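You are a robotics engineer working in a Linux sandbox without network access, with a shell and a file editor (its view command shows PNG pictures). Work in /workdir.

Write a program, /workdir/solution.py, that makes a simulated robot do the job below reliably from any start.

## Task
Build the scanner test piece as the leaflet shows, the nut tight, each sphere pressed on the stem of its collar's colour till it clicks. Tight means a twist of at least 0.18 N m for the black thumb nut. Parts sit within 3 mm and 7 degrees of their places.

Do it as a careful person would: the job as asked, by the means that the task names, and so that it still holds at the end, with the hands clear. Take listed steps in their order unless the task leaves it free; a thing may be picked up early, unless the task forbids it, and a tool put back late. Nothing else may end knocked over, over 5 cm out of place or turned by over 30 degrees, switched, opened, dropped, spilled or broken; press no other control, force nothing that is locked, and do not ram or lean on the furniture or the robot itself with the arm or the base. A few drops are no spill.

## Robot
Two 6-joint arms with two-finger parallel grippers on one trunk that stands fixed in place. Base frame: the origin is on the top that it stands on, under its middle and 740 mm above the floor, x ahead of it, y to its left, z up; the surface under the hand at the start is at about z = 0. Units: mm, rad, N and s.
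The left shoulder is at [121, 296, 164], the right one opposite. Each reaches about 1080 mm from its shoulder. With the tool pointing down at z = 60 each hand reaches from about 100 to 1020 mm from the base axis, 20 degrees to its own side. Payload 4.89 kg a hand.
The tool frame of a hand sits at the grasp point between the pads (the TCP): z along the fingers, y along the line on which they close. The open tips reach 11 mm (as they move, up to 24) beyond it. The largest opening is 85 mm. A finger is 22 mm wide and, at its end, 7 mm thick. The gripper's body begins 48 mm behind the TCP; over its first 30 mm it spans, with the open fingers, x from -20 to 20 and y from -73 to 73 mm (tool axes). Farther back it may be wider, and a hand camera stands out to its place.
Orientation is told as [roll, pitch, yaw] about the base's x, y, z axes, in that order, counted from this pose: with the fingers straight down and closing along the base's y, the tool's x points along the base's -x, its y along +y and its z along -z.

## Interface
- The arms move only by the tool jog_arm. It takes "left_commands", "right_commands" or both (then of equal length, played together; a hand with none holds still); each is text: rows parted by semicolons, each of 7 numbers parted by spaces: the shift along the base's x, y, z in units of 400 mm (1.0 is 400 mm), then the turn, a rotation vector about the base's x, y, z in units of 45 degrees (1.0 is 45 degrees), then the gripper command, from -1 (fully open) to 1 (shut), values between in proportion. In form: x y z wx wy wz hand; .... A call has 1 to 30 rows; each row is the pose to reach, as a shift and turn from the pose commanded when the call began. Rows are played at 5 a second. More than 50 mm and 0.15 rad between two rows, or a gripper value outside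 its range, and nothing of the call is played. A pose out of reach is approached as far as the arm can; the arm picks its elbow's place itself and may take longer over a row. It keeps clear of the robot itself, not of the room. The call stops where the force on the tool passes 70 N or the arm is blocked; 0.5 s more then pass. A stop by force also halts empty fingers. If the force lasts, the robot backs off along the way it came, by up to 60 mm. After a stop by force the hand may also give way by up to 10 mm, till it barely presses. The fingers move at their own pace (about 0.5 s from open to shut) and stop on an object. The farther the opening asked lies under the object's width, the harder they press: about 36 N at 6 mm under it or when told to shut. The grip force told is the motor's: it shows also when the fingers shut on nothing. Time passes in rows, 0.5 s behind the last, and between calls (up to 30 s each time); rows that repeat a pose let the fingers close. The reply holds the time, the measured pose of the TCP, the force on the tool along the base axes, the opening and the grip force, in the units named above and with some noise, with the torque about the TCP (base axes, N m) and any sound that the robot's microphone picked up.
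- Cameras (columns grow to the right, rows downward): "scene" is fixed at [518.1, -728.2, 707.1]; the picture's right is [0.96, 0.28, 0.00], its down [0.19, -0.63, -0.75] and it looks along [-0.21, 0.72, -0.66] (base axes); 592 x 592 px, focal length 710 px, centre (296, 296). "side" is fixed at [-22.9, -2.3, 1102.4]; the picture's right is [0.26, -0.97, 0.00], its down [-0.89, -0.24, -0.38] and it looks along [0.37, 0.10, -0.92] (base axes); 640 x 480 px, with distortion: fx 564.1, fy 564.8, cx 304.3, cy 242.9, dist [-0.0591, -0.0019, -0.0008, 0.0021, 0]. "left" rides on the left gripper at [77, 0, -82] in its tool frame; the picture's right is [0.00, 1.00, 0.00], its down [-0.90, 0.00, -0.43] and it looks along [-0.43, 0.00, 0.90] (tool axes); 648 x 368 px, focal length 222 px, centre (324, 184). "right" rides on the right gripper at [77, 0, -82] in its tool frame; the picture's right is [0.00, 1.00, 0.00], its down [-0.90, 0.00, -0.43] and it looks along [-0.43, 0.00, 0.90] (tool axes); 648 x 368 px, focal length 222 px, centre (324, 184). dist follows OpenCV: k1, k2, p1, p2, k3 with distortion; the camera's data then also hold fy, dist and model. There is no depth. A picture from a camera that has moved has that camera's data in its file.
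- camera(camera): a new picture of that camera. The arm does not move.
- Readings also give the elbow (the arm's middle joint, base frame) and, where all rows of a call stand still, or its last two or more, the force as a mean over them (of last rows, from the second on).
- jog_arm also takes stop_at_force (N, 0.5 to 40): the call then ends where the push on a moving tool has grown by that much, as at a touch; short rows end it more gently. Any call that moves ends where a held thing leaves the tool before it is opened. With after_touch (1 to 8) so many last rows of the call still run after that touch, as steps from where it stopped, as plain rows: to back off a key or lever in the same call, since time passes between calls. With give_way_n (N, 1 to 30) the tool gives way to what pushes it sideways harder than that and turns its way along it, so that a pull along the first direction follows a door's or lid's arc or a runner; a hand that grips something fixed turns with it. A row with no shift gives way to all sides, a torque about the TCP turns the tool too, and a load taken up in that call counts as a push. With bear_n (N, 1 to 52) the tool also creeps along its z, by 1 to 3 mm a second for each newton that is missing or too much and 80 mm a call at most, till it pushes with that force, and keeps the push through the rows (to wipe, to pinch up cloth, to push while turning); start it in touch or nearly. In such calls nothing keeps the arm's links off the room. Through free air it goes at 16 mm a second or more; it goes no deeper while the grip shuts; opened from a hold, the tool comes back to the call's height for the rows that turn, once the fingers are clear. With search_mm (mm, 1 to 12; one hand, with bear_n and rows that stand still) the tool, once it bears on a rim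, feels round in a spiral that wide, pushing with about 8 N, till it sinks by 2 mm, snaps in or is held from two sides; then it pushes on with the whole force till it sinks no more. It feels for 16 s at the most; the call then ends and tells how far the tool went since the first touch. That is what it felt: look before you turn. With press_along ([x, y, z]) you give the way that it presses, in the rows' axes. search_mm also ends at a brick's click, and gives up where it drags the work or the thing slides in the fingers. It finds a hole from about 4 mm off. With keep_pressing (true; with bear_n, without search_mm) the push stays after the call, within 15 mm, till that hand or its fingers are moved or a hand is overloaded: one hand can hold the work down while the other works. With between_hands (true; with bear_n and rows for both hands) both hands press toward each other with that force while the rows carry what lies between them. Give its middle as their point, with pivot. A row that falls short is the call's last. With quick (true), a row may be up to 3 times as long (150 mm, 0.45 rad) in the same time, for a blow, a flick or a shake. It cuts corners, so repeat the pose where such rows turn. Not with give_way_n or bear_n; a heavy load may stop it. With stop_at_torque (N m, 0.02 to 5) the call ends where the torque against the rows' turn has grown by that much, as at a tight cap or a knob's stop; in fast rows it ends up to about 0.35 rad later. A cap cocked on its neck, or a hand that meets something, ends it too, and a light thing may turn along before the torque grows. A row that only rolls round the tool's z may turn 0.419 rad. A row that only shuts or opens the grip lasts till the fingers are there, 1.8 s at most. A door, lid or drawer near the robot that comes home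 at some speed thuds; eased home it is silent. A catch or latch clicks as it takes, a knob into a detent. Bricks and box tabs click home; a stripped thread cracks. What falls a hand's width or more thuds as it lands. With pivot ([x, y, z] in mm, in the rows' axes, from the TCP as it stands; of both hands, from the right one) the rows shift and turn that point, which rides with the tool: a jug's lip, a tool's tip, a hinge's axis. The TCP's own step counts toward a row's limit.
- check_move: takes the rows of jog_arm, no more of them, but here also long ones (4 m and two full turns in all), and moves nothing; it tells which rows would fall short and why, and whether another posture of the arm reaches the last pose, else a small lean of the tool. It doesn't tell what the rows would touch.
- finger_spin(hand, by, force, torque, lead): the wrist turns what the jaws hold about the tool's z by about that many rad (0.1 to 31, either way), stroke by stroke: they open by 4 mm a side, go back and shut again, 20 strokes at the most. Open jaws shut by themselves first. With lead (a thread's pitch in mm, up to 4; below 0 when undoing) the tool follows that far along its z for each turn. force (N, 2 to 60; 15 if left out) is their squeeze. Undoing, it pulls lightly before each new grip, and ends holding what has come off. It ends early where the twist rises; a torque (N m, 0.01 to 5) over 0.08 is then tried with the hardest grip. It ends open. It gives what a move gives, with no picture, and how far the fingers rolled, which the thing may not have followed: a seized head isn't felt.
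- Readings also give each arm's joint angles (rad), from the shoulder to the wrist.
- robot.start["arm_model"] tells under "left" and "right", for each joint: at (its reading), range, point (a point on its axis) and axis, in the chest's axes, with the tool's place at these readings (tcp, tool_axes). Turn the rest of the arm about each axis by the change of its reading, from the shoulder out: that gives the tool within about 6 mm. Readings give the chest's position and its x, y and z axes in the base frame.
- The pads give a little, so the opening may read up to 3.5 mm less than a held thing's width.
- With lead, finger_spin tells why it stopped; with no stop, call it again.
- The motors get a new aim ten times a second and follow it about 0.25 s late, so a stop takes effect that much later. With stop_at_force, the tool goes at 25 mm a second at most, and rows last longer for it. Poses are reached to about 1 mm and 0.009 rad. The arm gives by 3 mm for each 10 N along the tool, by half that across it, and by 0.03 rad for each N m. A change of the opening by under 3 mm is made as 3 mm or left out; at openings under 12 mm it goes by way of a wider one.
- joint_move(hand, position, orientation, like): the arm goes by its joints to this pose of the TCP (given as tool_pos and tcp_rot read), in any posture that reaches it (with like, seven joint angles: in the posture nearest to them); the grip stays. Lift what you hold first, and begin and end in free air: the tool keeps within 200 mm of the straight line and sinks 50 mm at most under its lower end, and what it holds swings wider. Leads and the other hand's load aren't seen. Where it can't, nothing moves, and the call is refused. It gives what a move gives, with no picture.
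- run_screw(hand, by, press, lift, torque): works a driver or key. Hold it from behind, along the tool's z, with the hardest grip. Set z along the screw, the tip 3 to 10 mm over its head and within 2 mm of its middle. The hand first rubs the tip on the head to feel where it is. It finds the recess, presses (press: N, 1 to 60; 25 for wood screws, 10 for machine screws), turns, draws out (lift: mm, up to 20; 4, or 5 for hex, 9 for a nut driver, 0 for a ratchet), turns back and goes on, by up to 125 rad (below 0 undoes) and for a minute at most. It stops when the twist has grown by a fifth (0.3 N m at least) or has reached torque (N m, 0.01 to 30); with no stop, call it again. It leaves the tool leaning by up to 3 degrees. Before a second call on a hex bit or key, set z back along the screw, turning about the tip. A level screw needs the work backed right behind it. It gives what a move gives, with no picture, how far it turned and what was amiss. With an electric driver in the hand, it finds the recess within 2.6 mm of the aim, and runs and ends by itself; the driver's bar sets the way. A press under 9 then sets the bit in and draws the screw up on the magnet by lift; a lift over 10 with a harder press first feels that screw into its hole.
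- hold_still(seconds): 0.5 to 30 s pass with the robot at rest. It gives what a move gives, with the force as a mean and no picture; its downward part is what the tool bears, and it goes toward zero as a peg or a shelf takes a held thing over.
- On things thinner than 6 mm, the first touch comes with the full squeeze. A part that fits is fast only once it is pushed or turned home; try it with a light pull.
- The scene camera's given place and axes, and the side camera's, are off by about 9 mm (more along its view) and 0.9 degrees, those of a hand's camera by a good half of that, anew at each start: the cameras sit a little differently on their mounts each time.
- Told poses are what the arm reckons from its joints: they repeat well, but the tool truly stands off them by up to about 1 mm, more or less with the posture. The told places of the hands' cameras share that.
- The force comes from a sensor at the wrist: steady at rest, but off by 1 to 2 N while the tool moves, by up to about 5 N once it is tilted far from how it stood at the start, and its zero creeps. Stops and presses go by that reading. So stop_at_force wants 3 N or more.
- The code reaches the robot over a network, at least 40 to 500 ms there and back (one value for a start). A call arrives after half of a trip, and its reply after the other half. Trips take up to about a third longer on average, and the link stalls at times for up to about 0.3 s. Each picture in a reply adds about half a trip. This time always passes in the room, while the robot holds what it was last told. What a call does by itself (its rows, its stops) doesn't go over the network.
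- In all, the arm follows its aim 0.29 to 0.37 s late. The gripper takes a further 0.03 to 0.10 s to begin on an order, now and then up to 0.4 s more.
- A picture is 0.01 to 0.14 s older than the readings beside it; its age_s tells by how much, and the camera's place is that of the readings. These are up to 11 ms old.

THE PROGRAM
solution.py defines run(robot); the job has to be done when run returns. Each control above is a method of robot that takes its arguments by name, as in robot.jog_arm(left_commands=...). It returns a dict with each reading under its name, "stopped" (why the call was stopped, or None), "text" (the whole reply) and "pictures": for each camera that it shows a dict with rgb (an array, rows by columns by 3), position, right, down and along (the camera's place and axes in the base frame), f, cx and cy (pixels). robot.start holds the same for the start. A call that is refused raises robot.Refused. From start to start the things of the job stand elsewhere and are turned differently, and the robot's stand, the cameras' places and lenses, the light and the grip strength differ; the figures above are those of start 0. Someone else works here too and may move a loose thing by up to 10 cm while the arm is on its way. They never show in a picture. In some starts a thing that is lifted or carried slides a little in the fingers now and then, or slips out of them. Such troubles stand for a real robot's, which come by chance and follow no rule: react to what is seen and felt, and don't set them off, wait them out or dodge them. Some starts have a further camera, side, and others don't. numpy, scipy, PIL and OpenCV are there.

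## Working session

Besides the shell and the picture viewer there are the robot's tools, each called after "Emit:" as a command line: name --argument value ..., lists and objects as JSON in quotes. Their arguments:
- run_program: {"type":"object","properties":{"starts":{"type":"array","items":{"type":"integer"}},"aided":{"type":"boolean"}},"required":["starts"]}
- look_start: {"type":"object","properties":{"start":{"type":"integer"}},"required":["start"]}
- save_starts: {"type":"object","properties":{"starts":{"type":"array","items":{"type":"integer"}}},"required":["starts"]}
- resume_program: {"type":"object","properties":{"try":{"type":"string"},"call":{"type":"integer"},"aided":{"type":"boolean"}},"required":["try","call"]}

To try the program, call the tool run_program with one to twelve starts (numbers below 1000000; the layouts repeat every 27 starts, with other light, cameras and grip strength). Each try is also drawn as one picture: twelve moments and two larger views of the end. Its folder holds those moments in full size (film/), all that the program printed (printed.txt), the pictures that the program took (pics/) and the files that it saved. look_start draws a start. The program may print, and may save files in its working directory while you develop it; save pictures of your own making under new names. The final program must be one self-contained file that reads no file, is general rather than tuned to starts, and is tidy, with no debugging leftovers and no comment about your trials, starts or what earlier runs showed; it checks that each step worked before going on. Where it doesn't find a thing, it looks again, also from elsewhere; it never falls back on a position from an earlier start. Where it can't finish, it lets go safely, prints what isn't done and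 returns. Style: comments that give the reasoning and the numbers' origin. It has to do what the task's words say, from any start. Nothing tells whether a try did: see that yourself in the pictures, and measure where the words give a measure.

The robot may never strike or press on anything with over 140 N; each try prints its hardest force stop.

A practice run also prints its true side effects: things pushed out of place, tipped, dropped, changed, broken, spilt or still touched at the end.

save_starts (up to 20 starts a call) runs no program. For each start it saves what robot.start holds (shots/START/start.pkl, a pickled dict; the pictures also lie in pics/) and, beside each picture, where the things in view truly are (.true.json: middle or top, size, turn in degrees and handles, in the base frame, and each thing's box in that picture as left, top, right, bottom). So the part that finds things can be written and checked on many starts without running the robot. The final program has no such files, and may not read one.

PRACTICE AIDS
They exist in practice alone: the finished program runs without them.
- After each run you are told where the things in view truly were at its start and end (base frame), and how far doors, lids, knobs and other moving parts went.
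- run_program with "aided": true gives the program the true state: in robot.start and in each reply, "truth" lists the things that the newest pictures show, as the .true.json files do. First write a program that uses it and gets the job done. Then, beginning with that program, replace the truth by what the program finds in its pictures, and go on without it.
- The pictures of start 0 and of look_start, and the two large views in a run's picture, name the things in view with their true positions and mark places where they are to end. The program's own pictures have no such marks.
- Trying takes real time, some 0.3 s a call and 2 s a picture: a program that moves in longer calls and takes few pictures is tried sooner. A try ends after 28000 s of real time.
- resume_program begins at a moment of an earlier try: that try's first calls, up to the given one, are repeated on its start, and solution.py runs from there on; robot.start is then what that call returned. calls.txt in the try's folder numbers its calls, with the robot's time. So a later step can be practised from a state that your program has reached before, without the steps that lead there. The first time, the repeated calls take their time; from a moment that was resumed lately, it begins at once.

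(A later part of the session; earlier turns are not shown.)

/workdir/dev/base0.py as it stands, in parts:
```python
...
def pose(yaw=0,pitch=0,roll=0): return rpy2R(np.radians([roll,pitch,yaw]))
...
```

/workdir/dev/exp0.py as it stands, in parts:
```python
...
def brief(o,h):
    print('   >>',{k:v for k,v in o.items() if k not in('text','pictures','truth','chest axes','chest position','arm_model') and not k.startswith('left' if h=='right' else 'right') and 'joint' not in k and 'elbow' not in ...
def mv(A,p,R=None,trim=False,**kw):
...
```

```bash
cd /workdir; cat runs/009*/printed.txt | grep -v -E '^(left|right) t ' | sed -e "s/'stopped in row[^}]*//" -e "s/the force on the tool changed by as much as was asked; the commanded pose now lies on the row's line, as far along as the tool got/FORCE/" -e 's/left_//g' -e 's/right_//g' | cut -c1-420
```

```text
   >> {'stopped': None, 'time_s': 10.0, 'tool_pos': [426.1, -358.6, 32.4], 'tcp_rot': [0.0, 0.0, 0.0], 'contact_force': [0.0, 0.0, 1.0], 'mean force': [-0.12, 0.0, 0.88], 'wrist_torque': [0.04, 0.01, 0.02], 'finger_gap': 39.5, 'grip_force': 27.9}
cone exp 47.03333333333333
  PUSH 4 [384.4  -3.1  47.3] [0.4 0.5 1.3] True []
  PUSH 4 [384.4  -3.   47.3] [0.5 0.6 1.6] True []
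  PUSH 8 [384.6  -2.6  47.2] [0.7 0.3 0.8] True []
  PUSH 15 [384.6  -2.6  47.2] [-1.2 -0.9  8.4] False []
   TRUTH {'name': 'gauge cone', 'centre': [385.0, -3.0, 45.0], 'size': [40.0, 40.0, 44.0], 'yaw': -81.0, 'tilt': 0, 'foot_top_z': [23.0, 68.0]}
   >> {'stopped': None, 'time_s': 41.2, 'tool_pos': [448.7, 315.5, 100.6], 'tcp_rot': [0.002, 0.005, 1.571], 'contact_force': [-0.5, -0.4, -0.5], 'mean force': [-0.49, -0.38, -0.42], 'wrist_torque': [0.03, -0.06, 0.01], 'finger_gap': 14.8, 'grip_force': 36.4}
stem exp 115
  PUSH 4 [229.3  44.  115.4] [-0.2 -0.4  0.9] True []
  PUSH 4 [229.5  44.2 115.3] [-0.1 -1.1  0.5] True []
  PUSH 8 [228.7  43.9 115.3] [ 0.4 -0.4 -0.2] True []
   >> {'stopped': None, 'time_s': 58.4, 'tool_pos': [230.2, 43.2, 113.9], 'tcp_rot': [0.002, -0.005, -0.002], 'contact_force': [-0.6, 2.6, 18.1], 'mean force': [-0.63, 2.25, 17.38], 'wrist_torque': [0.2, 0.02, 0.0], 'finger_gap': 14.8, 'grip_force': 37.2}
   >> {'stopped': None, 'time_s': 60.4, 'tool_pos': [230.4, 43.6, 113.9], 'tcp_rot': [-0.002, -0.002, 0.007], 'contact_force': [1.4, 1.0, 7.6], 'mean force': [1.27, 1.14, 7.83], 'wrist_torque': [0.13, -0.14, -0.01], 'finger_gap': 14.8, 'grip_force': 36.8}
   >> {'stopped': None, 'time_s': 63.4, 'tool_pos': [230.7, 43.5, 113.8], 'tcp_rot': [-0.002, 0.002, 0.007], 'contact_force': [-0.7, 2.9, 20.7], 'mean force': [-0.01, 2.12, 18.55], 'wrist_torque': [0.14, -0.02, -0.01], 'finger_gap': 14.8, 'grip_force': 36.8}
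   TRUTH {'name': 'blue stem', 'centre': [229.0, 44.0, 77.0], 'size': [15.0, 15.0, 108.0], 'yaw': 176.0, 'tilt': 0, 'foot_top_z': [23.0, 131.0]}
   >> {'stopped': None, 'time_s': 77.4, 'tool_pos': [451.6, 368.9, 64.3], 'tcp_rot': [0.004, -0.004, 1.576], 'contact_force': [-0.2, -0.8, 0.3], 'mean force': [-0.12, -0.86, 0.3], 'wrist_torque': [0.07, -0.04, -0.01], 'finger_gap': 14.8, 'grip_force': 24.4}
stem exp 79
  PUSH 4 [234.8 -65.8  79.3] [-0.4  0.1 -0.1] True []
  PUSH 4 [234.8 -65.9  79.3] [ 0.1 -0.1 -0.2] True []
  PUSH 8 [234.9 -66.   79.3] [ 0.1 -0.3  0.1] True []
   >> {'stopped': None, 'time_s': 95.1, 'tool_pos': [235.3, -66.3, 70.4], 'tcp_rot': [0.0, -0.002, 0.002], 'contact_force': [0.0, 2.4, 16.0], 'mean force': [0.05, 2.35, 14.14], 'wrist_torque': [0.19, 0.02, 0.01], 'finger_gap': 14.8, 'grip_force': 24.0}
   >> {'stopped': None, 'time_s': 97.1, 'tool_pos': [235.3, -66.3, 70.4], 'tcp_rot': [0.004, 0.004, 0.0], 'contact_force': [1.7, -0.6, 4.9], 'mean force': [1.68, -0.35, 5.74], 'wrist_torque': [0.09, -0.07, 0.01], 'finger_gap': 14.8, 'grip_force': 24.3}
   >> {'stopped': None, 'time_s': 100.0, 'tool_pos': [235.5, -66.1, 65.3], 'tcp_rot': [0.002, 0.004, 0.0], 'contact_force': [-1.2, 4.8, 20.1], 'mean force': [-0.17, 3.14, 16.14], 'wrist_torque': [0.08, -0.04, 0.0], 'finger_gap': 14.8, 'grip_force': 23.6}
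   TRUTH {'name': 'yellow stem', 'centre': [234.0, -66.0, 59.0], 'size': [15.0, 15.0, 72.0], 'yaw': 173.0, 'tilt': 0, 'foot_top_z': [23.0, 95.0]}
   >> {'stopped': None, 'time_s': 112.6, 'tool_pos': [313.7, 207.2, 40.9], 'tcp_rot': [0.0, -0.002, 0.0], 'contact_force': [-0.3, -0.3, 0.3], 'mean force': [-0.34, -0.37, 0.8], 'wrist_torque': [0.02, -0.04, -0.01], 'finger_gap': 39.5, 'grip_force': 36.3}
pin top 163 seat 157
  PUSH 4 [229.2  43.8 157.8] [ 0.  -0.3  1.4] True []
  PUSH 4 [229.5  44.2 157.8] [-0.5 -0.9  1.2] True []
  PUSH 8 [229.3  43.9 157.8] [-0.6 -0.2  0.9] True []
  PUSH 12 [229.5  44.  157.8] [-0.2 -0.3  1.4] True []
  PUSH 16 [229.2  44.4 156.7] [-0.6 -0.7 -1.1] True ['heard: snap']
  PUSH 20 [229.8  43.8 156.4] [-0.6 -0.9 17.4] False []
   >> {'stopped': None, 'time_s': 130.8, 'tool_pos': [230.2, 43.0, 156.4], 'tcp_rot': [0.002, -0.01, 0.0], 'contact_force': [-0.6, -0.1, 24.5], 'mean force': [-0.54, -0.11, 23.58], 'wrist_torque': [0.08, -0.09, 0.01], 'finger_gap': 39.5, 'grip_force': 36.4}
   TRUTH {'name': 'blue collar sphere', 'centre': [231.0, 43.0, 148.0], 'size': [40.0, 40.0, 48.0], 'yaw': 179.0, 'tilt': 1, 'foot_top_z': [123.0, 172.0]}
   >> {'stopped': None, 'time_s': 132.9, 'tool_pos': [229.7, 43.7, 156.3], 'tcp_rot': [-0.002, 0.002, 0.0], 'contact_force': [-0.9, -0.5, 15.4], 'mean force': [-0.66, -0.38, 15.52], 'wrist_torque': [0.05, -0.09, 0.0], 'finger_gap': 39.5, 'grip_force': 36.0}
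   >> {'stopped': None, 'time_s': 135.9, 'tool_pos': [229.6, 43.9, 156.3], 'tcp_rot': [-0.002, 0.002, 0.0], 'contact_force': [-0.8, -1.1, 9.7], 'mean force': [-0.74, -0.96, 10.16], 'wrist_torque': [0.02, -0.12, -0.01], 'finger_gap': 39.5, 'grip_force': 36.4}
   TRUTH {'name': 'blue collar sphere', 'centre': [229.0, 45.0, 148.0], 'size': [40.0, 40.0, 48.0], 'yaw': 179.0, 'tilt': 0, 'foot_top_z': [124.0, 172.0]}
   TRUTH {'name': 'blue stem', 'centre': [229.0, 45.0, 77.0], 'size': [15.0, 15.0, 108.0], 'yaw': 176.0, 'tilt': 0, 'foot_top_z': [23.0, 131.0]}
[ 0.42402405  0.26495963 -0.8660254 ]
   >> {'stopped': None, 'time_s': 148.7, 'tool_pos': [261.3, 268.3, 95.7], 'tcp_rot': [0.0, -0.527, 0.557], 'contact_force': [-0.4, 0.9, 0.2], 'mean force': [-0.55, 0.93, 0.05], 'wrist_torque': [-0.13, -0.02, -0.08], 'finger_gap': 19.8, 'grip_force': 0.2}
[-0.70022527  0.09841024 -0.70710678]
pin top 123.65685424949238 seat 117.65685424949238
  PUSH 4 [240.4 -66.7 109.2] [-2.  -0.9  0.1] False []
  PUSH 4 [240.4 -66.8 110.5] [-2.  -0.7  0.5] False []
  PUSH 8 [240.3 -66.6 109.3] [-2.2 -1.2  0.5] False []
  PUSH 12 [239.6 -66.2 109.3] [-2.1 -0.7  0.5] False []
  PUSH 16 [240.4 -66.8 110.5] [-2.4 -0.9  0.7] False []
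  PUSH 20 [240.6 -66.7 109.3] [-2.2 -1.4  0.8] False []
   >> {'stopped': None, 'time_s': 168.5, 'tool_pos': [240.6, -66.4, 58.8], 'tcp_rot': [0.0, 0.787, -0.14], 'contact_force': [-1.4, -1.9, 1.4], 'mean force': [-1.64, -1.08, 1.33], 'wrist_torque': [-0.03, -0.21, -0.1], 'finger_gap': 20.5, 'grip_force': 3.1}
   TRUTH {'name': 'yellow collar sphere', 'centre': [300.0, 293.0, 22.0], 'size': [30.0, 30.0, 38.0], 'yaw': 32.0, 'tilt': 75, 'foot_top_z': [3.0, 41.0]}
   TRUTH {'name': 'yellow collar sphere', 'centre': [300.0, 293.0, 22.0], 'size': [30.0, 30.0, 38.0], 'yaw': 32.0, 'tilt': 75, 'foot_top_z': [3.0, 41.0]}
```

```bash
cd /workdir; cat > dev/handov.py <<'E'
import pickle,numpy as np,cv2,sys,itertools
sys.path.insert(0,'/workdir/dev')
from base0 import pose
def tip(g): return np.interp(g,[0,15,32,44,56,70,85],[24,24.4,23.4,22.1,19.8,16.4,11.2])
def hulls(g):
    t=tip(g); h=g/2; H=[]
    def prism(w,yz):
        for s in(1,-1): H.append(np.array([(x,s*y,z) for x in(-w,w) for y,z in yz]))
    prism(11,[(h,t),(h+7,t),(h+7,t-38),(h,t-38)])
    prism(11,[(h+7,t-4),(h+13,t-22),(h+13,t-40),(h+7,t-40)])
    prism(14,[(h+2,t-38),(h+13,t-34),(h+32,t-56),(h+28,t-68),(h+2,t-52)])
    prism(20,[(h+2,t-44),(h+14,t-38),(20,-88),(6,-92)])
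    prism(14,[(h+32,t-56),(h+22,t-56),(50+h*.15,-108+.0*h),(64+h*.1,-106)])
    H.append(np.array(list(itertools.product((-20,20),(-18,18),(-62,-80)))))
    H.append(np.array(list(itertools.product((-38,38),(-42,42),(-80,-142)))))
    H.append(np.array(list(itertools.product((-62,-38),(-20,20),(-75,-115)))))
    A=np.array([[0,1,0],[-.9026,0,-.4305],[-.4305,0,.9026]])
    H.append(np.array([77,0,-82])+np.array(list(itertools.product((-18,18),(-15,15),(0,-28))))@A)
    return H
def draw(P,p,R,g,S,crop,own=False):
    im=cv2.resize(P['rgb'],None,fx=S,fy=S,interpolation=cv2.INTER_CUBIC); im=(255*(im/255)**.6).astype('u1')
    for Hh in hulls(g)[:(-1 if own else None)]:
        d=Hh@R.T+p-P['position']; z=np.maximum(d@P['along'],3)
        uv=np.c_[P['cx']+P['f']*(d@P['right'])/z,P['cy']+P['f']*(d@P['down'])/z]*S
        cv2.polylines(im,[cv2.convexHull(np.clip(uv,-9000,9000).astype('i4'))],True,(255,0,0),1)
    x0,y0,x1,y1=[c*S for c in crop]; return im[y0:y1,x0:x1]
L=lambda n,h='right':pickle.load(open(f'/workdir/runs/006_start26/{n}.pkl','rb'))['pictures'][h]
p=np.array([380,230,250.])
if __name__=='__main__':
    a=[draw(L('g0'),p,pose(0),85,5,(270,160,390,280)),draw(L('g1'),p,pose(90),85,5,(270,160,390,280)),draw(L('g2'),p,pose(90),0,5,(270,160,390,280))]
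    b=[draw(L('f%d'%g),np.array([400,-520,32.]),pose(0),g,2,(174,200,474,368),1) for g in(85,56,15)]
    cv2.imwrite('/workdir/v/a.png',np.vstack([np.hstack(a),np.hstack(b)])[:,:,::-1])
E
python3 dev/handov.py
```

```text
(no output)
```

View /workdir/v/a.png

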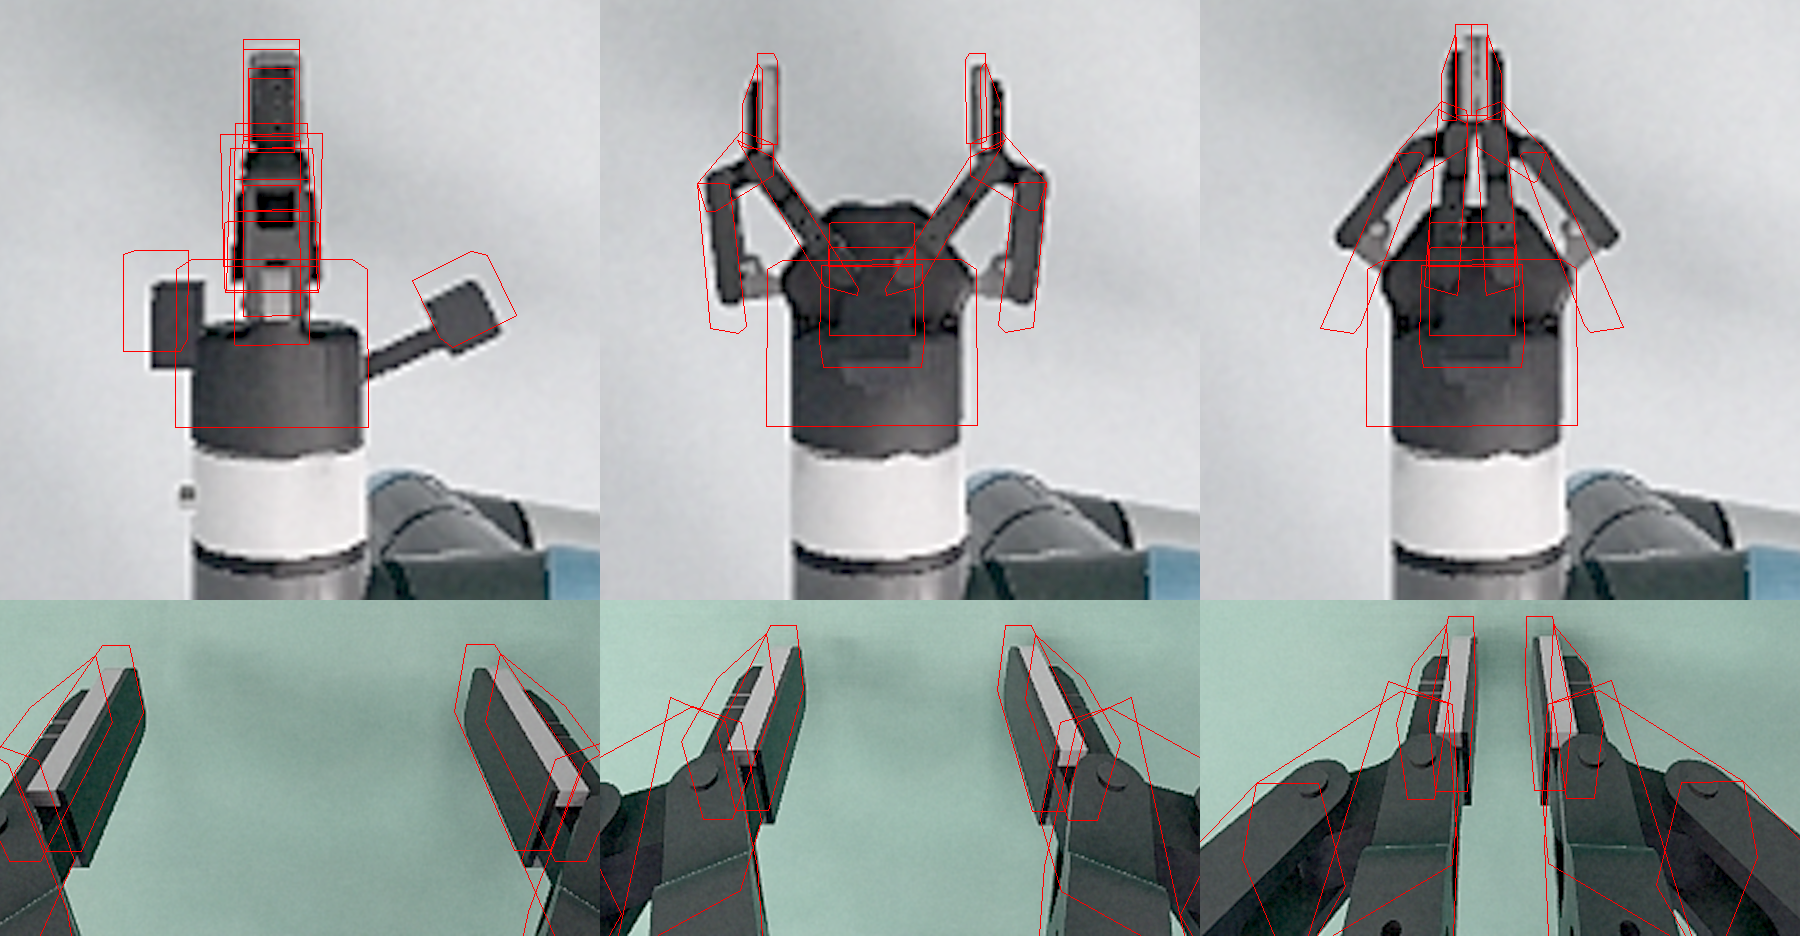

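```bash
cd /workdir; mkdir -p src; cat > src/10_shapes.py <<'E'
"""Builds the scanner test piece: step plates, thumb nut, cone, stems, spheres.

The hand cameras are calibrated on the white dots of the base, and every part
is found by fitting its known shape to the edges in several pictures. A planner
with a model of both arms and the room then picks a grip that suits the part's
place as well as its seat; a part that lies too awkwardly for that is first
stood upright on a free spot. Each part is measured again in the fingers just
before it is set in, and looked at once more when the hand has let go.

Units are mm, rad and N. A pose is a 4 x 4 matrix in the robot's base frame.
"""
import itertools

import cv2
import numpy as np
from scipy.optimize import least_squares
from scipy.spatial.transform import Rotation


class Trouble(Exception):
    """A step did not work; whoever catches this may look and try again."""


# ------------------------------------------------------------------- poses

X, Y, Z = np.eye(3)
DOWN = np.diag([-1.0, 1.0, -1.0])   # tool axes at roll, pitch and yaw 0


def turn(vector):
    return Rotation.from_rotvec(np.array(vector, float)).as_matrix()


def turn_vector(matrix):
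    return Rotation.from_matrix(matrix).as_rotvec()


def frame(rotation=np.eye(3), place=(0, 0, 0)):
    """One pose, or a stack of them where either argument is a stack."""
    rotation, place = np.asarray(rotation, float), np.asarray(place, float)
    pose = np.zeros(np.broadcast_shapes(rotation.shape[:-2], place.shape[:-1]) + (4, 4))
    pose[..., :3, :3], pose[..., :3, 3], pose[..., 3, 3] = rotation, place, 1
    return pose


def shift(vector):
    return frame(place=vector)


def level(x, y, z=0.0, yaw=0.0):
    return frame(turn(yaw * Z), (x, y, z))


def inverse(pose):
    return np.linalg.inv(pose)


def apply(pose, points):
    return np.asarray(points, float) @ pose[:3, :3].T + pose[:3, 3]


def length(vectors):
    return np.sqrt(np.einsum('...i,...i', vectors, vectors))


def unit(vectors):
    return vectors / np.maximum(length(vectors), 1e-9)[..., None]


def angle(a, b):
    return np.arccos(np.clip(np.sum(unit(a) * unit(b), -1), -1, 1))


def swing(a, b):
    """The shortest turn that takes direction a to direction b."""
    axis = np.cross(a, b)
    if length(axis) < 1e-6:
        axis = np.cross(a, X if abs(a[0]) < 0.9 else Y)
    return turn(unit(axis) * angle(a, b))


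def around(count):
    """So many level unit vectors, evenly spread."""
    a = np.arange(count) * 2 * np.pi / count
    return np.c_[np.cos(a), np.sin(a), 0 * a]


def yaw_of(pose):
    return np.arctan2(pose[1, 0], pose[0, 0])


def tilt_of(pose):
    return angle(pose[..., :3, 2], Z)


def along(a, b, step):
    """Points from a to b, at most one step apart."""
    a, b = np.array(a, float), np.array(b, float)
    return np.linspace(a, b, int(np.ceil(length(np.atleast_1d(b - a)) / step)) + 1)


# ------------------------------------------------------------------ shapes
# A thing is a union of convex pieces. A piece tells the signed distance of
# points from it, and the edges that it shows to an eye: points, the edge's
# direction there, and whether the point lies on the piece's outline.

class Round:
    """A cylinder or cut cone that stands along z."""

    def __init__(self, radius, low, high, colour=None, top_radius=None, at=(0, 0)):
        self.r0, self.r1 = radius, radius if top_radius is None else top_radius
        self.low, self.high, self.colour = low, high, colour
        self.foot = np.array([*at, 0.0])
        self.middle = self.foot + Z * (low + high) / 2
        self.reach = np.hypot(max(self.r0, self.r1), (high - low) / 2)
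        self.slope = (self.r0 - self.r1) / (high - low)

    def distance(self, p):
        out = np.hypot(p[:, 0] - self.foot[0], p[:, 1] - self.foot[1])
        side = (out - self.r0 + self.slope * (np.clip(p[:, 2], self.low, self.high) - self.low))
        side /= np.hypot(1, self.slope)
        end = np.maximum(self.low - p[:, 2], p[:, 2] - self.high)
        return (np.hypot(np.maximum(side, 0), np.maximum(end, 0))
                + np.minimum(np.maximum(side, end), 0))

    def skin(self):
        ring = around(12)
        return np.vstack([self.foot + r * ring + z * Z for r, z in
                          along((self.r0, self.low), (self.r1, self.high), 9)])

    def edges(self, eye):
        eye = eye - self.foot
        points, ways, outline = [], [], []
        for r, z, sign in ((self.r0, self.low, -1), (self.r1, self.high, 1)):
            ring = around(int(np.clip(2.5 * r, 10, 36)))
            rim = r * ring + z * Z
            side_seen = np.sum((eye - rim) * (ring + self.slope * Z), 1) > 0
            end_seen = sign * (eye[2] - z) > 0
            seen = side_seen | end_seen
            points.append(rim[seen])
            ways.append(np.cross(Z, ring[seen]))
            outline.append((side_seen != end_seen)[seen])
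        cosine = (self.r0 - self.slope * (eye[2] - self.low)) / max(length(eye[:2]), 1e-6)
        if abs(cosine) < 1:
            for a in np.arctan2(eye[1], eye[0]) + np.arccos(cosine) * np.array([-1, 1]):
                out = np.array([np.cos(a), np.sin(a), 0])
                line = along(self.r0 * out + self.low * Z, self.r1 * out + self.high * Z, 2.2)
                points.append(line[1:-1])
                ways.append(np.tile(unit(line[-1] - line[0]), (len(line) - 2, 1)))
                outline.append(np.ones(len(line) - 2, bool))
        return np.vstack(points) + self.foot, np.vstack(ways), np.concatenate(outline)


class Ball:
    def __init__(self, radius, height, colour=None):
        self.reach, self.middle, self.colour = radius, height * Z, colour

    def distance(self, p):
        return length(p - self.middle) - self.reach

    def skin(self):
        corners = np.array([c for c in itertools.product((-1, 0, 1), repeat=3) if any(c)])
        return self.middle + self.reach * unit(corners)

    def edges(self, eye):
        way, sine = unit(eye - self.middle), min(self.reach / length(eye - self.middle), 0.99)
        ring = around(40) @ swing(Z, way).T
        rim = self.middle + self.reach * (sine * way + np.sqrt(1 - sine ** 2) * ring)
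        return rim, np.cross(way, ring), np.ones(len(rim), bool)


class Block:
    def __init__(self, half_x, half_y, low, high, colour=None, at=(0, 0)):
        self.half = np.array([half_x, half_y, (high - low) / 2])
        self.middle = np.array([*at, (low + high) / 2])
        self.reach, self.colour = length(self.half), colour

    def distance(self, p):
        out = np.abs(p - self.middle) - self.half
        return length(np.maximum(out, 0)) + np.minimum(out.max(1), 0)

    def skin(self):
        corners = np.array([c for c in itertools.product((-1, 0, 1), repeat=3) if any(c)])
        return self.middle + corners * self.half

    def edges(self, eye):
        eye = eye - self.middle
        points, ways, outline = [np.zeros((0, 3))], [np.zeros((0, 3))], [np.zeros(0, bool)]
        for (i, j, k), a, b in itertools.product(((0, 1, 2), (1, 2, 0), (2, 0, 1)), (-1, 1), (-1, 1)):
            first, second = a * eye[j] > self.half[j], b * eye[k] > self.half[k]
            if first or second:
                count = int(np.clip(self.half[i] / 1.6, 2, 14))
                line = np.empty((count, 3))
                line[:, i] = self.half[i] * ((2 * np.arange(count) + 1) / count - 1)
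                line[:, j], line[:, k] = a * self.half[j], b * self.half[k]
                points.append(line)
                ways.append(np.tile(np.eye(3)[i], (count, 1)))
                outline.append(np.full(count, first != second))
        return np.vstack(points) + self.middle, np.vstack(ways), np.concatenate(outline)


class Thing:
    """Pieces at a pose; the pose is None while the thing's place is not known."""

    def __init__(self, name, pieces, pose=None):
        self.name, self.pieces, self.pose = name, pieces, pose
        self.skin = np.vstack([piece.skin() for piece in pieces])
        self.middle = (self.skin.min(0) + self.skin.max(0)) / 2
        self.reach = length(self.skin - self.middle).max() + 1

    @property
    def place(self):
        return apply(self.pose, self.middle)

    def local_distance(self, points, horizon=40.0):
        """Signed distance of points in the thing's own frame, up to the horizon."""
        result = np.full(len(points), horizon)
        for piece in self.pieces:
            near = np.flatnonzero(length(points - piece.middle) < piece.reach + horizon)
            if len(near):
                result[near] = np.minimum(result[near], piece.distance(points[near]))
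        return result

    def distance(self, points, horizon=40.0):
        result = np.full(len(points), horizon)
        near = np.flatnonzero(length(points - self.place) < self.reach + horizon)
        if len(near):
            result[near] = self.local_distance(apply(inverse(self.pose), points[near]), horizon)
        return result
E
cat > src/30_arm.py <<'E'
# ---------------------------------------------------------------- the arms
# Both arms are mirror images of one 6-joint arm; lengths are those of
# robot.start["arm_model"]. Joint vectors are stacked, one row for each posture.

UPPER_ARM, FOREARM, WRIST, HAND = 425.0, 392.0, 100.0, 242.0
SHOULDER_OUT, ELBOW_OUT, WRIST_OUT = 138.0, 7.0, 134.0   # sideways from the arm's base axis
ARM_FOOT = np.array([60.0, -420.0, 164.0])
MIRROR = {'right': np.array([1.0, 1.0, 1.0]), 'left': np.array([1.0, -1.0, 1.0])}
# The joints' ranges, narrowed to stay off the stretched elbow and the flat wrist.
JOINT_LOW = np.array([-2.9, -1.6, 0.3, -1.1, 0.35, -3.0])
JOINT_HIGH = np.array([2.9, 1.9, 2.83, 4.7, 2.79, 3.0])
JOINT_WEIGHT = np.array([1.0, 1.0, 0.8, 0.6, 0.6, 0.3])   # how much each one sweeps
# The robot refuses poses that come this near its own body, or the other arm.
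OWN_MARGIN, OTHER_MARGIN = 38.0, 18.0
# The trunk as rods (ends, radius): its foot, bracket and leaning mast.
TRUNK = [((0, 0, 0), (0, 0, 40), 56), ((-95, 0, 98), (45, 0, 98), 30),
         ((0, 0, 100), (-215, 0, 850), 22)]
PAD_WIDTH, PAD_THICKNESS, PAD_LENGTH = 22.0, 7.0, 38.0


def tip_reach(gap):
    """How far the fingertips stand beyond the TCP; felt on the table top."""
    return np.interp(gap, [0, 15, 32, 44, 56, 70, 85], [24, 24.4, 23.4, 22.1, 19.8, 16.4, 11.2])


def pad_corners(gap):
    tip = tip_reach(gap)
    return [np.array(list(itertools.product((-PAD_WIDTH / 2, PAD_WIDTH / 2),
                                            (side * gap / 2, side * (gap / 2 + PAD_THICKNESS)),
                                            (tip, tip - PAD_LENGTH)))) for side in (-1, 1)]


def hand_balls(gap):
    """The hand as balls (x, y, z, radius) in the tool frame; all but the pads have some play."""
    h, tip = gap / 2, tip_reach(gap)
    bars = [  # ends as (y, z), radius, half the width along x
        ((h + 3.5, tip - 3.5), (h + 3.5, tip - 35), 3.5, 11),
        ((h + 9, tip - 11), (h + 10, tip - 33), 5.5, 10),
        ((h + 10, tip - 44), (h + 26, tip - 52), 9.5, 17),
        ((h + 28, tip - 60), (57 + 0.1 * h, -67 - 0.55 * h), 10.5, 16),
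        ((h + 9, tip - 50), (14, -72), 9.5, 21)]
    balls = []
    for a, b, radius, half in bars:
        for (y, z), side in itertools.product(along(a, b, 1.5 * radius), (-1, 1)):
            balls += [(x, side * y, z, radius) for x in along(radius - half, half - radius, 1.5 * radius)]
    for side in (-1, 1):
        balls += [(x, side * y, tip, 0) for x in (-11, -4, 4, 11) for y in (h, h + PAD_THICKNESS)]
        balls += [(x, side * (h + 3.5), z, 0) for x in (-11.5, 11.5) for z in tip - np.array([0, 7])]
        balls += [(0, side * 8, -70, 25), (0, side * 24, -88, 26), (-40, side * 9, -93, 18),
                  (-40, side * 9, -110, 18)]
    balls += [(0, 0, z, 44) for z in (-118, -145, -172, -200)]
    balls += [(80, 0, -95, 24), (52, 0, -110, 14)]   # the camera and its stalk
    return np.array(balls, float)


def links(hand, joints):
    """The tool's poses, and the arm's links as rods (one end, other end, radius)."""
    q = np.atleast_2d(joints)
    cos, sin = np.cos(q[:, 0]), np.sin(q[:, 0])
    out, side = np.c_[cos, sin, 0 * cos], np.c_[-sin, cos, 0 * cos]

    def leaning(by):
        return np.sin(by)[:, None] * out + np.cos(by)[:, None] * Z

    upper, fore = leaning(q[:, 1]), leaning(q[:, 1] + q[:, 2])
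    wrist = leaning(q[:, 1] + q[:, 2] - q[:, 3] + np.pi / 2)
    foot = ARM_FOOT + 0 * out
    shoulder = foot + SHOULDER_OUT * side
    elbow = foot + ELBOW_OUT * side + UPPER_ARM * upper
    first = elbow + FOREARM * fore
    second = first + (WRIST_OUT - ELBOW_OUT) * side
    centre = second + WRIST * wrist
    z = np.cos(q[:, 4:5]) * side + np.sin(q[:, 4:5]) * np.cross(side, wrist)
    x = -np.cos(q[:, 5:6]) * wrist - np.sin(q[:, 5:6]) * np.cross(z, wrist)
    m = MIRROR[hand]
    tool = frame(np.stack([x * m, np.cross(z * m, x * m), z * m], 2), (centre + HAND * z) * m)
    rods = [(foot - 150 * Z, foot + 20 * Z, 62), (shoulder - 100 * side, shoulder + 20 * side, 60),
            (shoulder, shoulder + 400 * upper, 50), (elbow + 20 * side, elbow + 140 * side, 55),
            (elbow, first, 38), (first - 20 * side, first + 120 * side, 40),
            (second - 10 * wrist, centre + 10 * wrist, 40), (centre - 20 * z, centre + 20 * z, 40)]
    return tool, [(a * m, b * m, r) for a, b, r in rods]


def joints_for(hand, poses):
    """Postures for tool poses, elbow up; rows of NaN where there is none."""
    poses, m = np.reshape(poses, (-1, 4, 4)), MIRROR[hand]
    x, z = poses[:, :3, 0] * m, poses[:, :3, 2] * m
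    centre = poses[:, :3, 3] * m - HAND * z - ARM_FOOT
    with np.errstate(invalid='ignore', divide='ignore'):
        radius = length(centre[:, :2])
        q1 = np.arctan2(centre[:, 1], centre[:, 0]) - np.arcsin(WRIST_OUT / radius)
        out, side = np.c_[np.cos(q1), np.sin(q1), 0 * q1], np.c_[-np.sin(q1), np.cos(q1), 0 * q1]
        q5 = np.arccos(np.sum(z * side, 1))
        wrist = np.cross(z, side) / np.sin(q5)[:, None]
        ahead, up = np.sum((centre - WRIST * wrist) * out, 1), (centre - WRIST * wrist)[:, 2]
        q3 = np.arccos((ahead ** 2 + up ** 2 - UPPER_ARM ** 2 - FOREARM ** 2) / (2 * UPPER_ARM * FOREARM))
        q2 = np.arctan2(ahead, up) - np.arctan2(FOREARM * np.sin(q3), UPPER_ARM + FOREARM * np.cos(q3))
        q4 = q2 + q3 + np.pi / 2 - np.arctan2(np.sum(wrist * out, 1), wrist[:, 2])
        q4 = (q4 - JOINT_LOW[3]) % (2 * np.pi) + JOINT_LOW[3]
        q6 = np.arctan2(-np.sum(x * np.cross(z, wrist), 1), -np.sum(x * wrist, 1))
        q = np.c_[q1, q2, q3, q4, q5, q6]
        # Close to the base axis the first joint would have to whirl.
        q[~(np.all((q > JOINT_LOW) & (q < JOINT_HIGH), 1) & (radius > WRIST_OUT + 25))] = np.nan
    return q


def rod_distance(points, a, b, radius):
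    """Points (postures, points, 3) from a rod that is fixed or has one place for each posture."""
    a, way = np.reshape(a, (-1, 1, 3)), np.reshape(np.subtract(b, a), (-1, 1, 3))
    offset = points - a
    share = np.clip(np.sum(offset * way, 2) / np.sum(way * way, 2), 0, 1)
    return length(offset - share[..., None] * way) - radius


def rod_balls(rods):
    """Rods as rows of balls: centres (postures, balls, 3) and radii."""
    centres, radii = [], []
    for a, b, radius in rods:
        a, b = np.atleast_2d(a), np.atleast_2d(b)
        count = int(length(b[0] - a[0]) / (0.7 * radius)) + 2
        centres.append(np.linspace(a, b, count, axis=1))
        radii += [radius] * count
    return np.concatenate(centres, 1), np.array(radii, float)


class Arm:
    """One arm: its readings, the pose last commanded, and the calls that move it."""

    def __init__(self, robot, hand):
        self.robot, self.hand = robot, hand
        self.load = None   # (part, the part's pose in the tool frame) while it holds one
        self.read(robot.start)
        self.aim, self.opening = self.tool.copy(), 85.0

    def read(self, reply):
        def value(name):
            return np.array(reply[f'{self.hand}_{name}'], float)

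        self.tool = frame(Rotation.from_euler('xyz', value('tcp_rot')).as_matrix() @ DOWN, value('tool_pos'))
        self.joints = value('joint angles')[[0, 1, 3, 4, 5, 6]]
        self.force, self.gap, self.grip = value('contact_force'), value('finger_gap'), value('grip_force')

    def rods(self):
        """The whole arm as it stands, for the other one to avoid."""
        hand = [((0, 0, -200), (0, 0, -90), 44), ((-45, 0, -100), (80, 0, -95), 26),
                ((0, -52, -70), (0, 52, -70), 32), ((0, -48, -10), (0, 48, -10), 32)]
        tool, rods = links(self.hand, self.joints)
        return rods + [(apply(tool[0], a), apply(tool[0], b), r) for a, b, r in hand]

    def play(self, poses, opening=None, **options):
        """One jog through the poses. Returns the reply."""
        if opening is not None:
            self.opening = float(np.clip(opening, 0, 85))
        rows = [np.r_[(pose[:3, 3] - self.aim[:3, 3]) / 400,
                      turn_vector(pose[:3, :3] @ self.aim[:3, :3].T) / (np.pi / 4),
                      1 - self.opening / 42.5] for pose in poses]
        text = ';'.join(' '.join(f'{value:.5f}' for value in row) for row in rows)
        reply = self.robot.jog_arm(**{f'{self.hand}_commands': text}, **options)
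        self.read(reply)
        # Rows count from the commanded pose, which is not told. It is the last
        # row's, unless the call ended early or the robot steered by itself.
        miss = length(self.tool[:3, 3] - poses[-1][:3, 3])
        pressing = length(self.force) > 5
        if reply['stopped'] or 'bear_n' in options or (miss > 2.5 and not pressing):
            self.aim = self.unloaded() if pressing else self.tool.copy()
        elif pressing:
            self.aim = poses[-1].copy()
        else:
            self.aim = blend(poses[-1], self.tool, 0.25)   # readings scatter about the aim
        return reply

    def unloaded(self):
        """Where the tool would be without the push on it: 0.3 mm/N along it, half that across."""
        axes = self.tool[:3, :3]
        return shift(-axes @ (self.force @ axes * (0.15, 0.15, 0.3))) @ self.tool

    def line(self, pose, step=30.0, rest=0, **options):
        """Straight to the pose, in rows of so many mm, and then still for some rows."""
        count = max(length(pose[:3, 3] - self.aim[:3, 3]) / step,
                    length(turn_vector(pose[:3, :3] @ self.aim[:3, :3].T)) / 0.12)
        count = int(np.clip(np.ceil(count), 1, 30 - rest))
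        poses = [blend(self.aim, pose, (k + 1) / count) for k in range(count)]
        return self.play(poses + [pose] * rest, **options)

    def fingers(self, opening):
        return self.play([self.aim] * 4, opening)

    def follow(self, path, opening=None):
        """Along a path of postures, in rows under the limits of 50 mm and 0.15 rad."""
        rows = [self.aim]
        for a, b in zip(path, path[1:]):
            poses = links(self.hand, along(a, b, 0.008))[0]
            for pose, ahead in zip(poses, poses[1:]):
                if (length(ahead[:3, 3] - rows[-1][:3, 3]) > 44
                        or length(turn_vector(ahead[:3, :3] @ rows[-1][:3, :3].T)) > 0.14):
                    rows.append(pose)
            rows += [poses[-1]] * 2   # the arm lags, and would cut the corner
        rows = rows[1:]
        while rows:
            # 21 rows turn by less than half a turn, which a rotation vector can still tell.
            batch, rows = rows[:21], rows[21:]
            reply = self.play(batch, opening)
            if reply['stopped'] or length(self.tool[:3, 3] - batch[-1][:3, 3]) > 4:
                raise Trouble(f'the {self.hand} arm was held up: {reply["stopped"] or "it fell short"}')


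def blend(a, b, share):
    rotation = turn(share * turn_vector(b[:3, :3] @ a[:3, :3].T)) @ a[:3, :3]
    return frame(rotation, a[:3, 3] + share * (b[:3, 3] - a[:3, 3]))


# ---------------------------------------------------------------- the room

CEILING = 700.0        # under the wall shelf, which begins at about 760
LINK_PLAY = 12.0       # the links keep this much more from things than the fingertips
PATH_CLEARANCE = 20.0
HORIZON = 25.0         # greater distances are all the same to the planner


class Room:
    """What is known to stand about, and ways for an arm between it."""

    def __init__(self, arms):
        self.arms, self.things = arms, []
        self.walls = np.array([np.inf, np.inf])   # x of the one ahead, y of the one to the left
        self.random = np.random.default_rng(0)

    def other(self, arm):
        return self.arms['left' if arm.hand == 'right' else 'right']

    def distance(self, points, skip=(), horizon=HORIZON):
        result = np.minimum(points[:, 2], horizon)
        result = np.minimum(result, np.minimum(CEILING - points[:, 2], (self.walls - points[:, :2]).min(1)))
        for thing in self.things:
            if thing.pose is not None and thing not in skip:
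                result = np.minimum(result, thing.distance(points, horizon))
        return result

    def hand_clearance(self, poses, gap, skip=()):
        balls = hand_balls(gap)
        centres = np.einsum('nij,mj->nmi', poses[:, :3, :3], balls[:, :3]) + poses[:, None, :3, 3]
        return self.ball_clearance(centres, balls[:, 3], skip)

    def ball_clearance(self, centres, radii, skip):
        distance = self.distance(centres.reshape(-1, 3), skip, HORIZON + radii.max())
        return np.minimum((distance.reshape(centres.shape[:2]) - radii).min(1), HORIZON)

    def body_slack(self, arm, joints, gap):
        """How much nearer the arm could come to the robot itself before it is refused."""
        tool, rods = links(arm.hand, joints)
        balls = hand_balls(gap)
        balls = np.vstack([balls[balls[:, 3] > 5], balls[balls[:, 3] == 0]])
        hand = np.einsum('nij,mj->nmi', tool[:, :3, :3], balls[:, :3]) + tool[:, None, :3, 3]
        hand_radii = balls[:, 3] * 0.9   # without the play
        wrist, wrist_radii = rod_balls(rods[5:])
        upper, upper_radii = rod_balls(rods[2:5])
        slack = np.full(len(tool), np.inf)
        for centres, radii, own in ((hand, hand_radii, rods[:3]), (wrist, wrist_radii, rods[:3]),
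                                    (upper, upper_radii, [])):
            for others, margin in ((own + TRUNK, OWN_MARGIN), (self.other(arm).rods(), OTHER_MARGIN)):
                for rod in others:
                    slack = np.minimum(slack, (rod_distance(centres, *rod) - radii).min(1) - margin)
        return np.minimum(slack, (rod_distance(hand, *rods[4]) - hand_radii).min(1) - 15)

    def clearance(self, arm, joints, gap, skip=(), load=None, slack=0.0):
        """For each posture, the least distance to the room; -1 where the robot is in its own way."""
        joints = np.atleast_2d(joints)
        result = np.full(len(joints), -1.0)
        good = np.flatnonzero(~np.isnan(joints[:, 0]))
        if len(good):
            good = good[self.body_slack(arm, joints[good], gap) > slack]
        if len(good):
            tool, rods = links(arm.hand, joints[good])
            centres, radii = rod_balls(rods[2:])
            if load:
                skip = (*skip, load[0])
            result[good] = np.minimum(self.hand_clearance(tool, gap, skip),
                                      self.ball_clearance(centres, radii + LINK_PLAY, skip))
            if load:
                skin = apply(load[1], load[0].skin)
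                skin = np.einsum('nij,mj->nmi', tool[:, :3, :3], skin) + tool[:, None, :3, 3]
                result[good] = np.minimum(result[good], self.ball_clearance(skin, 0 * skin[0, :, 0], skip))
        return result

    def path(self, arm, goal, gap):
        """Postures from where the arm is to the goal, straight between them in joint space."""
        start = joints_for(arm.hand, arm.aim)[0]
        ends = np.array([arm.joints if np.isnan(start[0]) else start, goal])
        end_poses = links(arm.hand, ends)[0]
        slack = min(self.body_slack(arm, ends, gap).min(), 0) - 1.5
        end_room = np.minimum(self.clearance(arm, ends, gap, load=arm.load, slack=slack), PATH_CLEARANCE)

        def free(a, b):
            q = along(a * JOINT_WEIGHT, b * JOINT_WEIGHT, 0.02) / JOINT_WEIGHT
            tool = links(arm.hand, q)[0]
            # The ends may lie close to things; the clearance has to grow away from them.
            away = length(tool[:, None, :3, 3] - end_poses[:, :3, 3])
            need = np.minimum((end_room - 0.5 + 0.12 * away).min(1), PATH_CLEARANCE)
            if np.isnan(joints_for(arm.hand, tool[1:])).any():
                return False
            return all(np.all(self.clearance(arm, q[rows], gap, load=arm.load, slack=slack) >= need[rows])
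                       for rows in (slice(None, None, 4), slice(None)))

        if free(*ends):
            return list(ends)
        for rise in (40, 90, 150, 220):
            over = joints_for(arm.hand, shift(rise * Z) @ end_poses)
            way = [ends[0], *over[~np.isnan(over[:, 0])], ends[1]]
            if all(free(a, b) for a, b in zip(way, way[1:])):
                return shortened(way, free)
        return shortened(self.explore(ends, free), free)

    def explore(self, ends, free):
        """Grows a tree of postures from each end till the two meet."""
        trees = [[[end]] for end in ends]   # each node is the way from its root
        low = np.maximum(ends.min(0) - 0.8, JOINT_LOW)
        high = np.minimum(ends.max(0) + 0.8, JOINT_HIGH)

        def nearest(tree, q):
            return min(tree, key=lambda way: length((way[-1] - q) * JOINT_WEIGHT))

        for attempt in range(700):
            grown, waiting = trees[attempt % 2], trees[1 - attempt % 2]
            q = self.random.uniform(low, high)
            way = nearest(grown, q)
            q = way[-1] + (q - way[-1]) * min(1, 0.45 / length((q - way[-1]) * JOINT_WEIGHT))
            if free(way[-1], q):
                grown.append(way + [q])
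                rest = nearest(waiting, q)
                if free(q, rest[-1]):
                    return (grown[-1] + rest[::-1])[::-1 if attempt % 2 else 1]
        raise Trouble('no clear way for the arm')

    def go(self, arm, pose, opening=None):
        """Takes the tool to a pose in free air."""
        goal = joints_for(arm.hand, pose)[0]
        if np.isnan(goal[0]):
            raise Trouble('a pose is out of reach')
        gap = max(arm.gap, opening or 0)
        arm.follow(self.path(arm, goal, gap), opening)


def shortened(way, free):
    result, at = [way[0]], 0
    while at < len(way) - 1:
        at = next(k for k in range(len(way) - 1, at, -1) if k == at + 1 or free(way[at], way[k]))
        result.append(way[at])
    return result
E
cat > dev/log.py <<'E'


# ---- development only
import pickle as _pickle, time as _time
class _Logged:
    def __init__(s, robot): s._r=robot; s.start=robot.start; s.Refused=robot.Refused; s.n=0; s.f=open('log.pkl','wb'); s.put('start',{},robot.start)
    def put(s,name,kw,o):
        o={k:(v if k!='pictures' else {h:dict(x) for h,x in v.items() if h in('left','right')}) for k,v in o.items()}
        _pickle.dump((name,kw,o),s.f); s.f.flush()
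    def __getattr__(s,name):
        def call(**kw):
            o=getattr(s._r,name)(**kw); s.n+=1; s.put(name,kw,o); return o
        return call
E
cat > dev/fitchk2.py <<'E'
import pickle,re,collections
exec(open('/workdir/src/10_shapes.py').read()); exec(open('/workdir/src/30_arm.py').read())
Q,D=pickle.load(open('/workdir/runs/007_start0/chk.pkl','rb'))
class A(Arm):
    def __init__(s,h): s.hand=h; s.joints=Q[h]
arms={h:A(h) for h in Q}; room=Room(arms); out=collections.defaultdict(list)
print(len(hand_balls(85)))
for h,kind,pts,Rm,g,text in D:
    m=re.search(r'\(row (\d+): ([^;]*);',text)
    if not m or 'meet' not in m[2]: continue
    k=int(m[1])-1
    if k==0: continue
    q=joints_for(h,frame(Rm,pts[[k-1,k]]))
    if np.isnan(q).any(): continue
    out[kind].append(room.body_slack(arms[h],q,85))
for k,v in out.items():
    v=np.array(v); print(k,len(v),'last ok',np.percentile(v[:,0],[0,10,50,90,100]).round(),'first bad',np.percentile(v[:,1],[0,10,50,90,97,100]).round())
E
python3 dev/fitchk2.py
```

```text
182
2 115 last ok [-35. -16.  -5.   6.  15.] first bad [-40. -26. -17.  -4.  -1.   5.]
1 39 last ok [-69. -65. -40.   2.   6.] first bad [-75. -67. -49.  -9.  -5.   1.]
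0 247 last ok [-71. -26.  -9.   3.  11.] first bad [-89. -43. -25.  -9.  -6.   2.]
```

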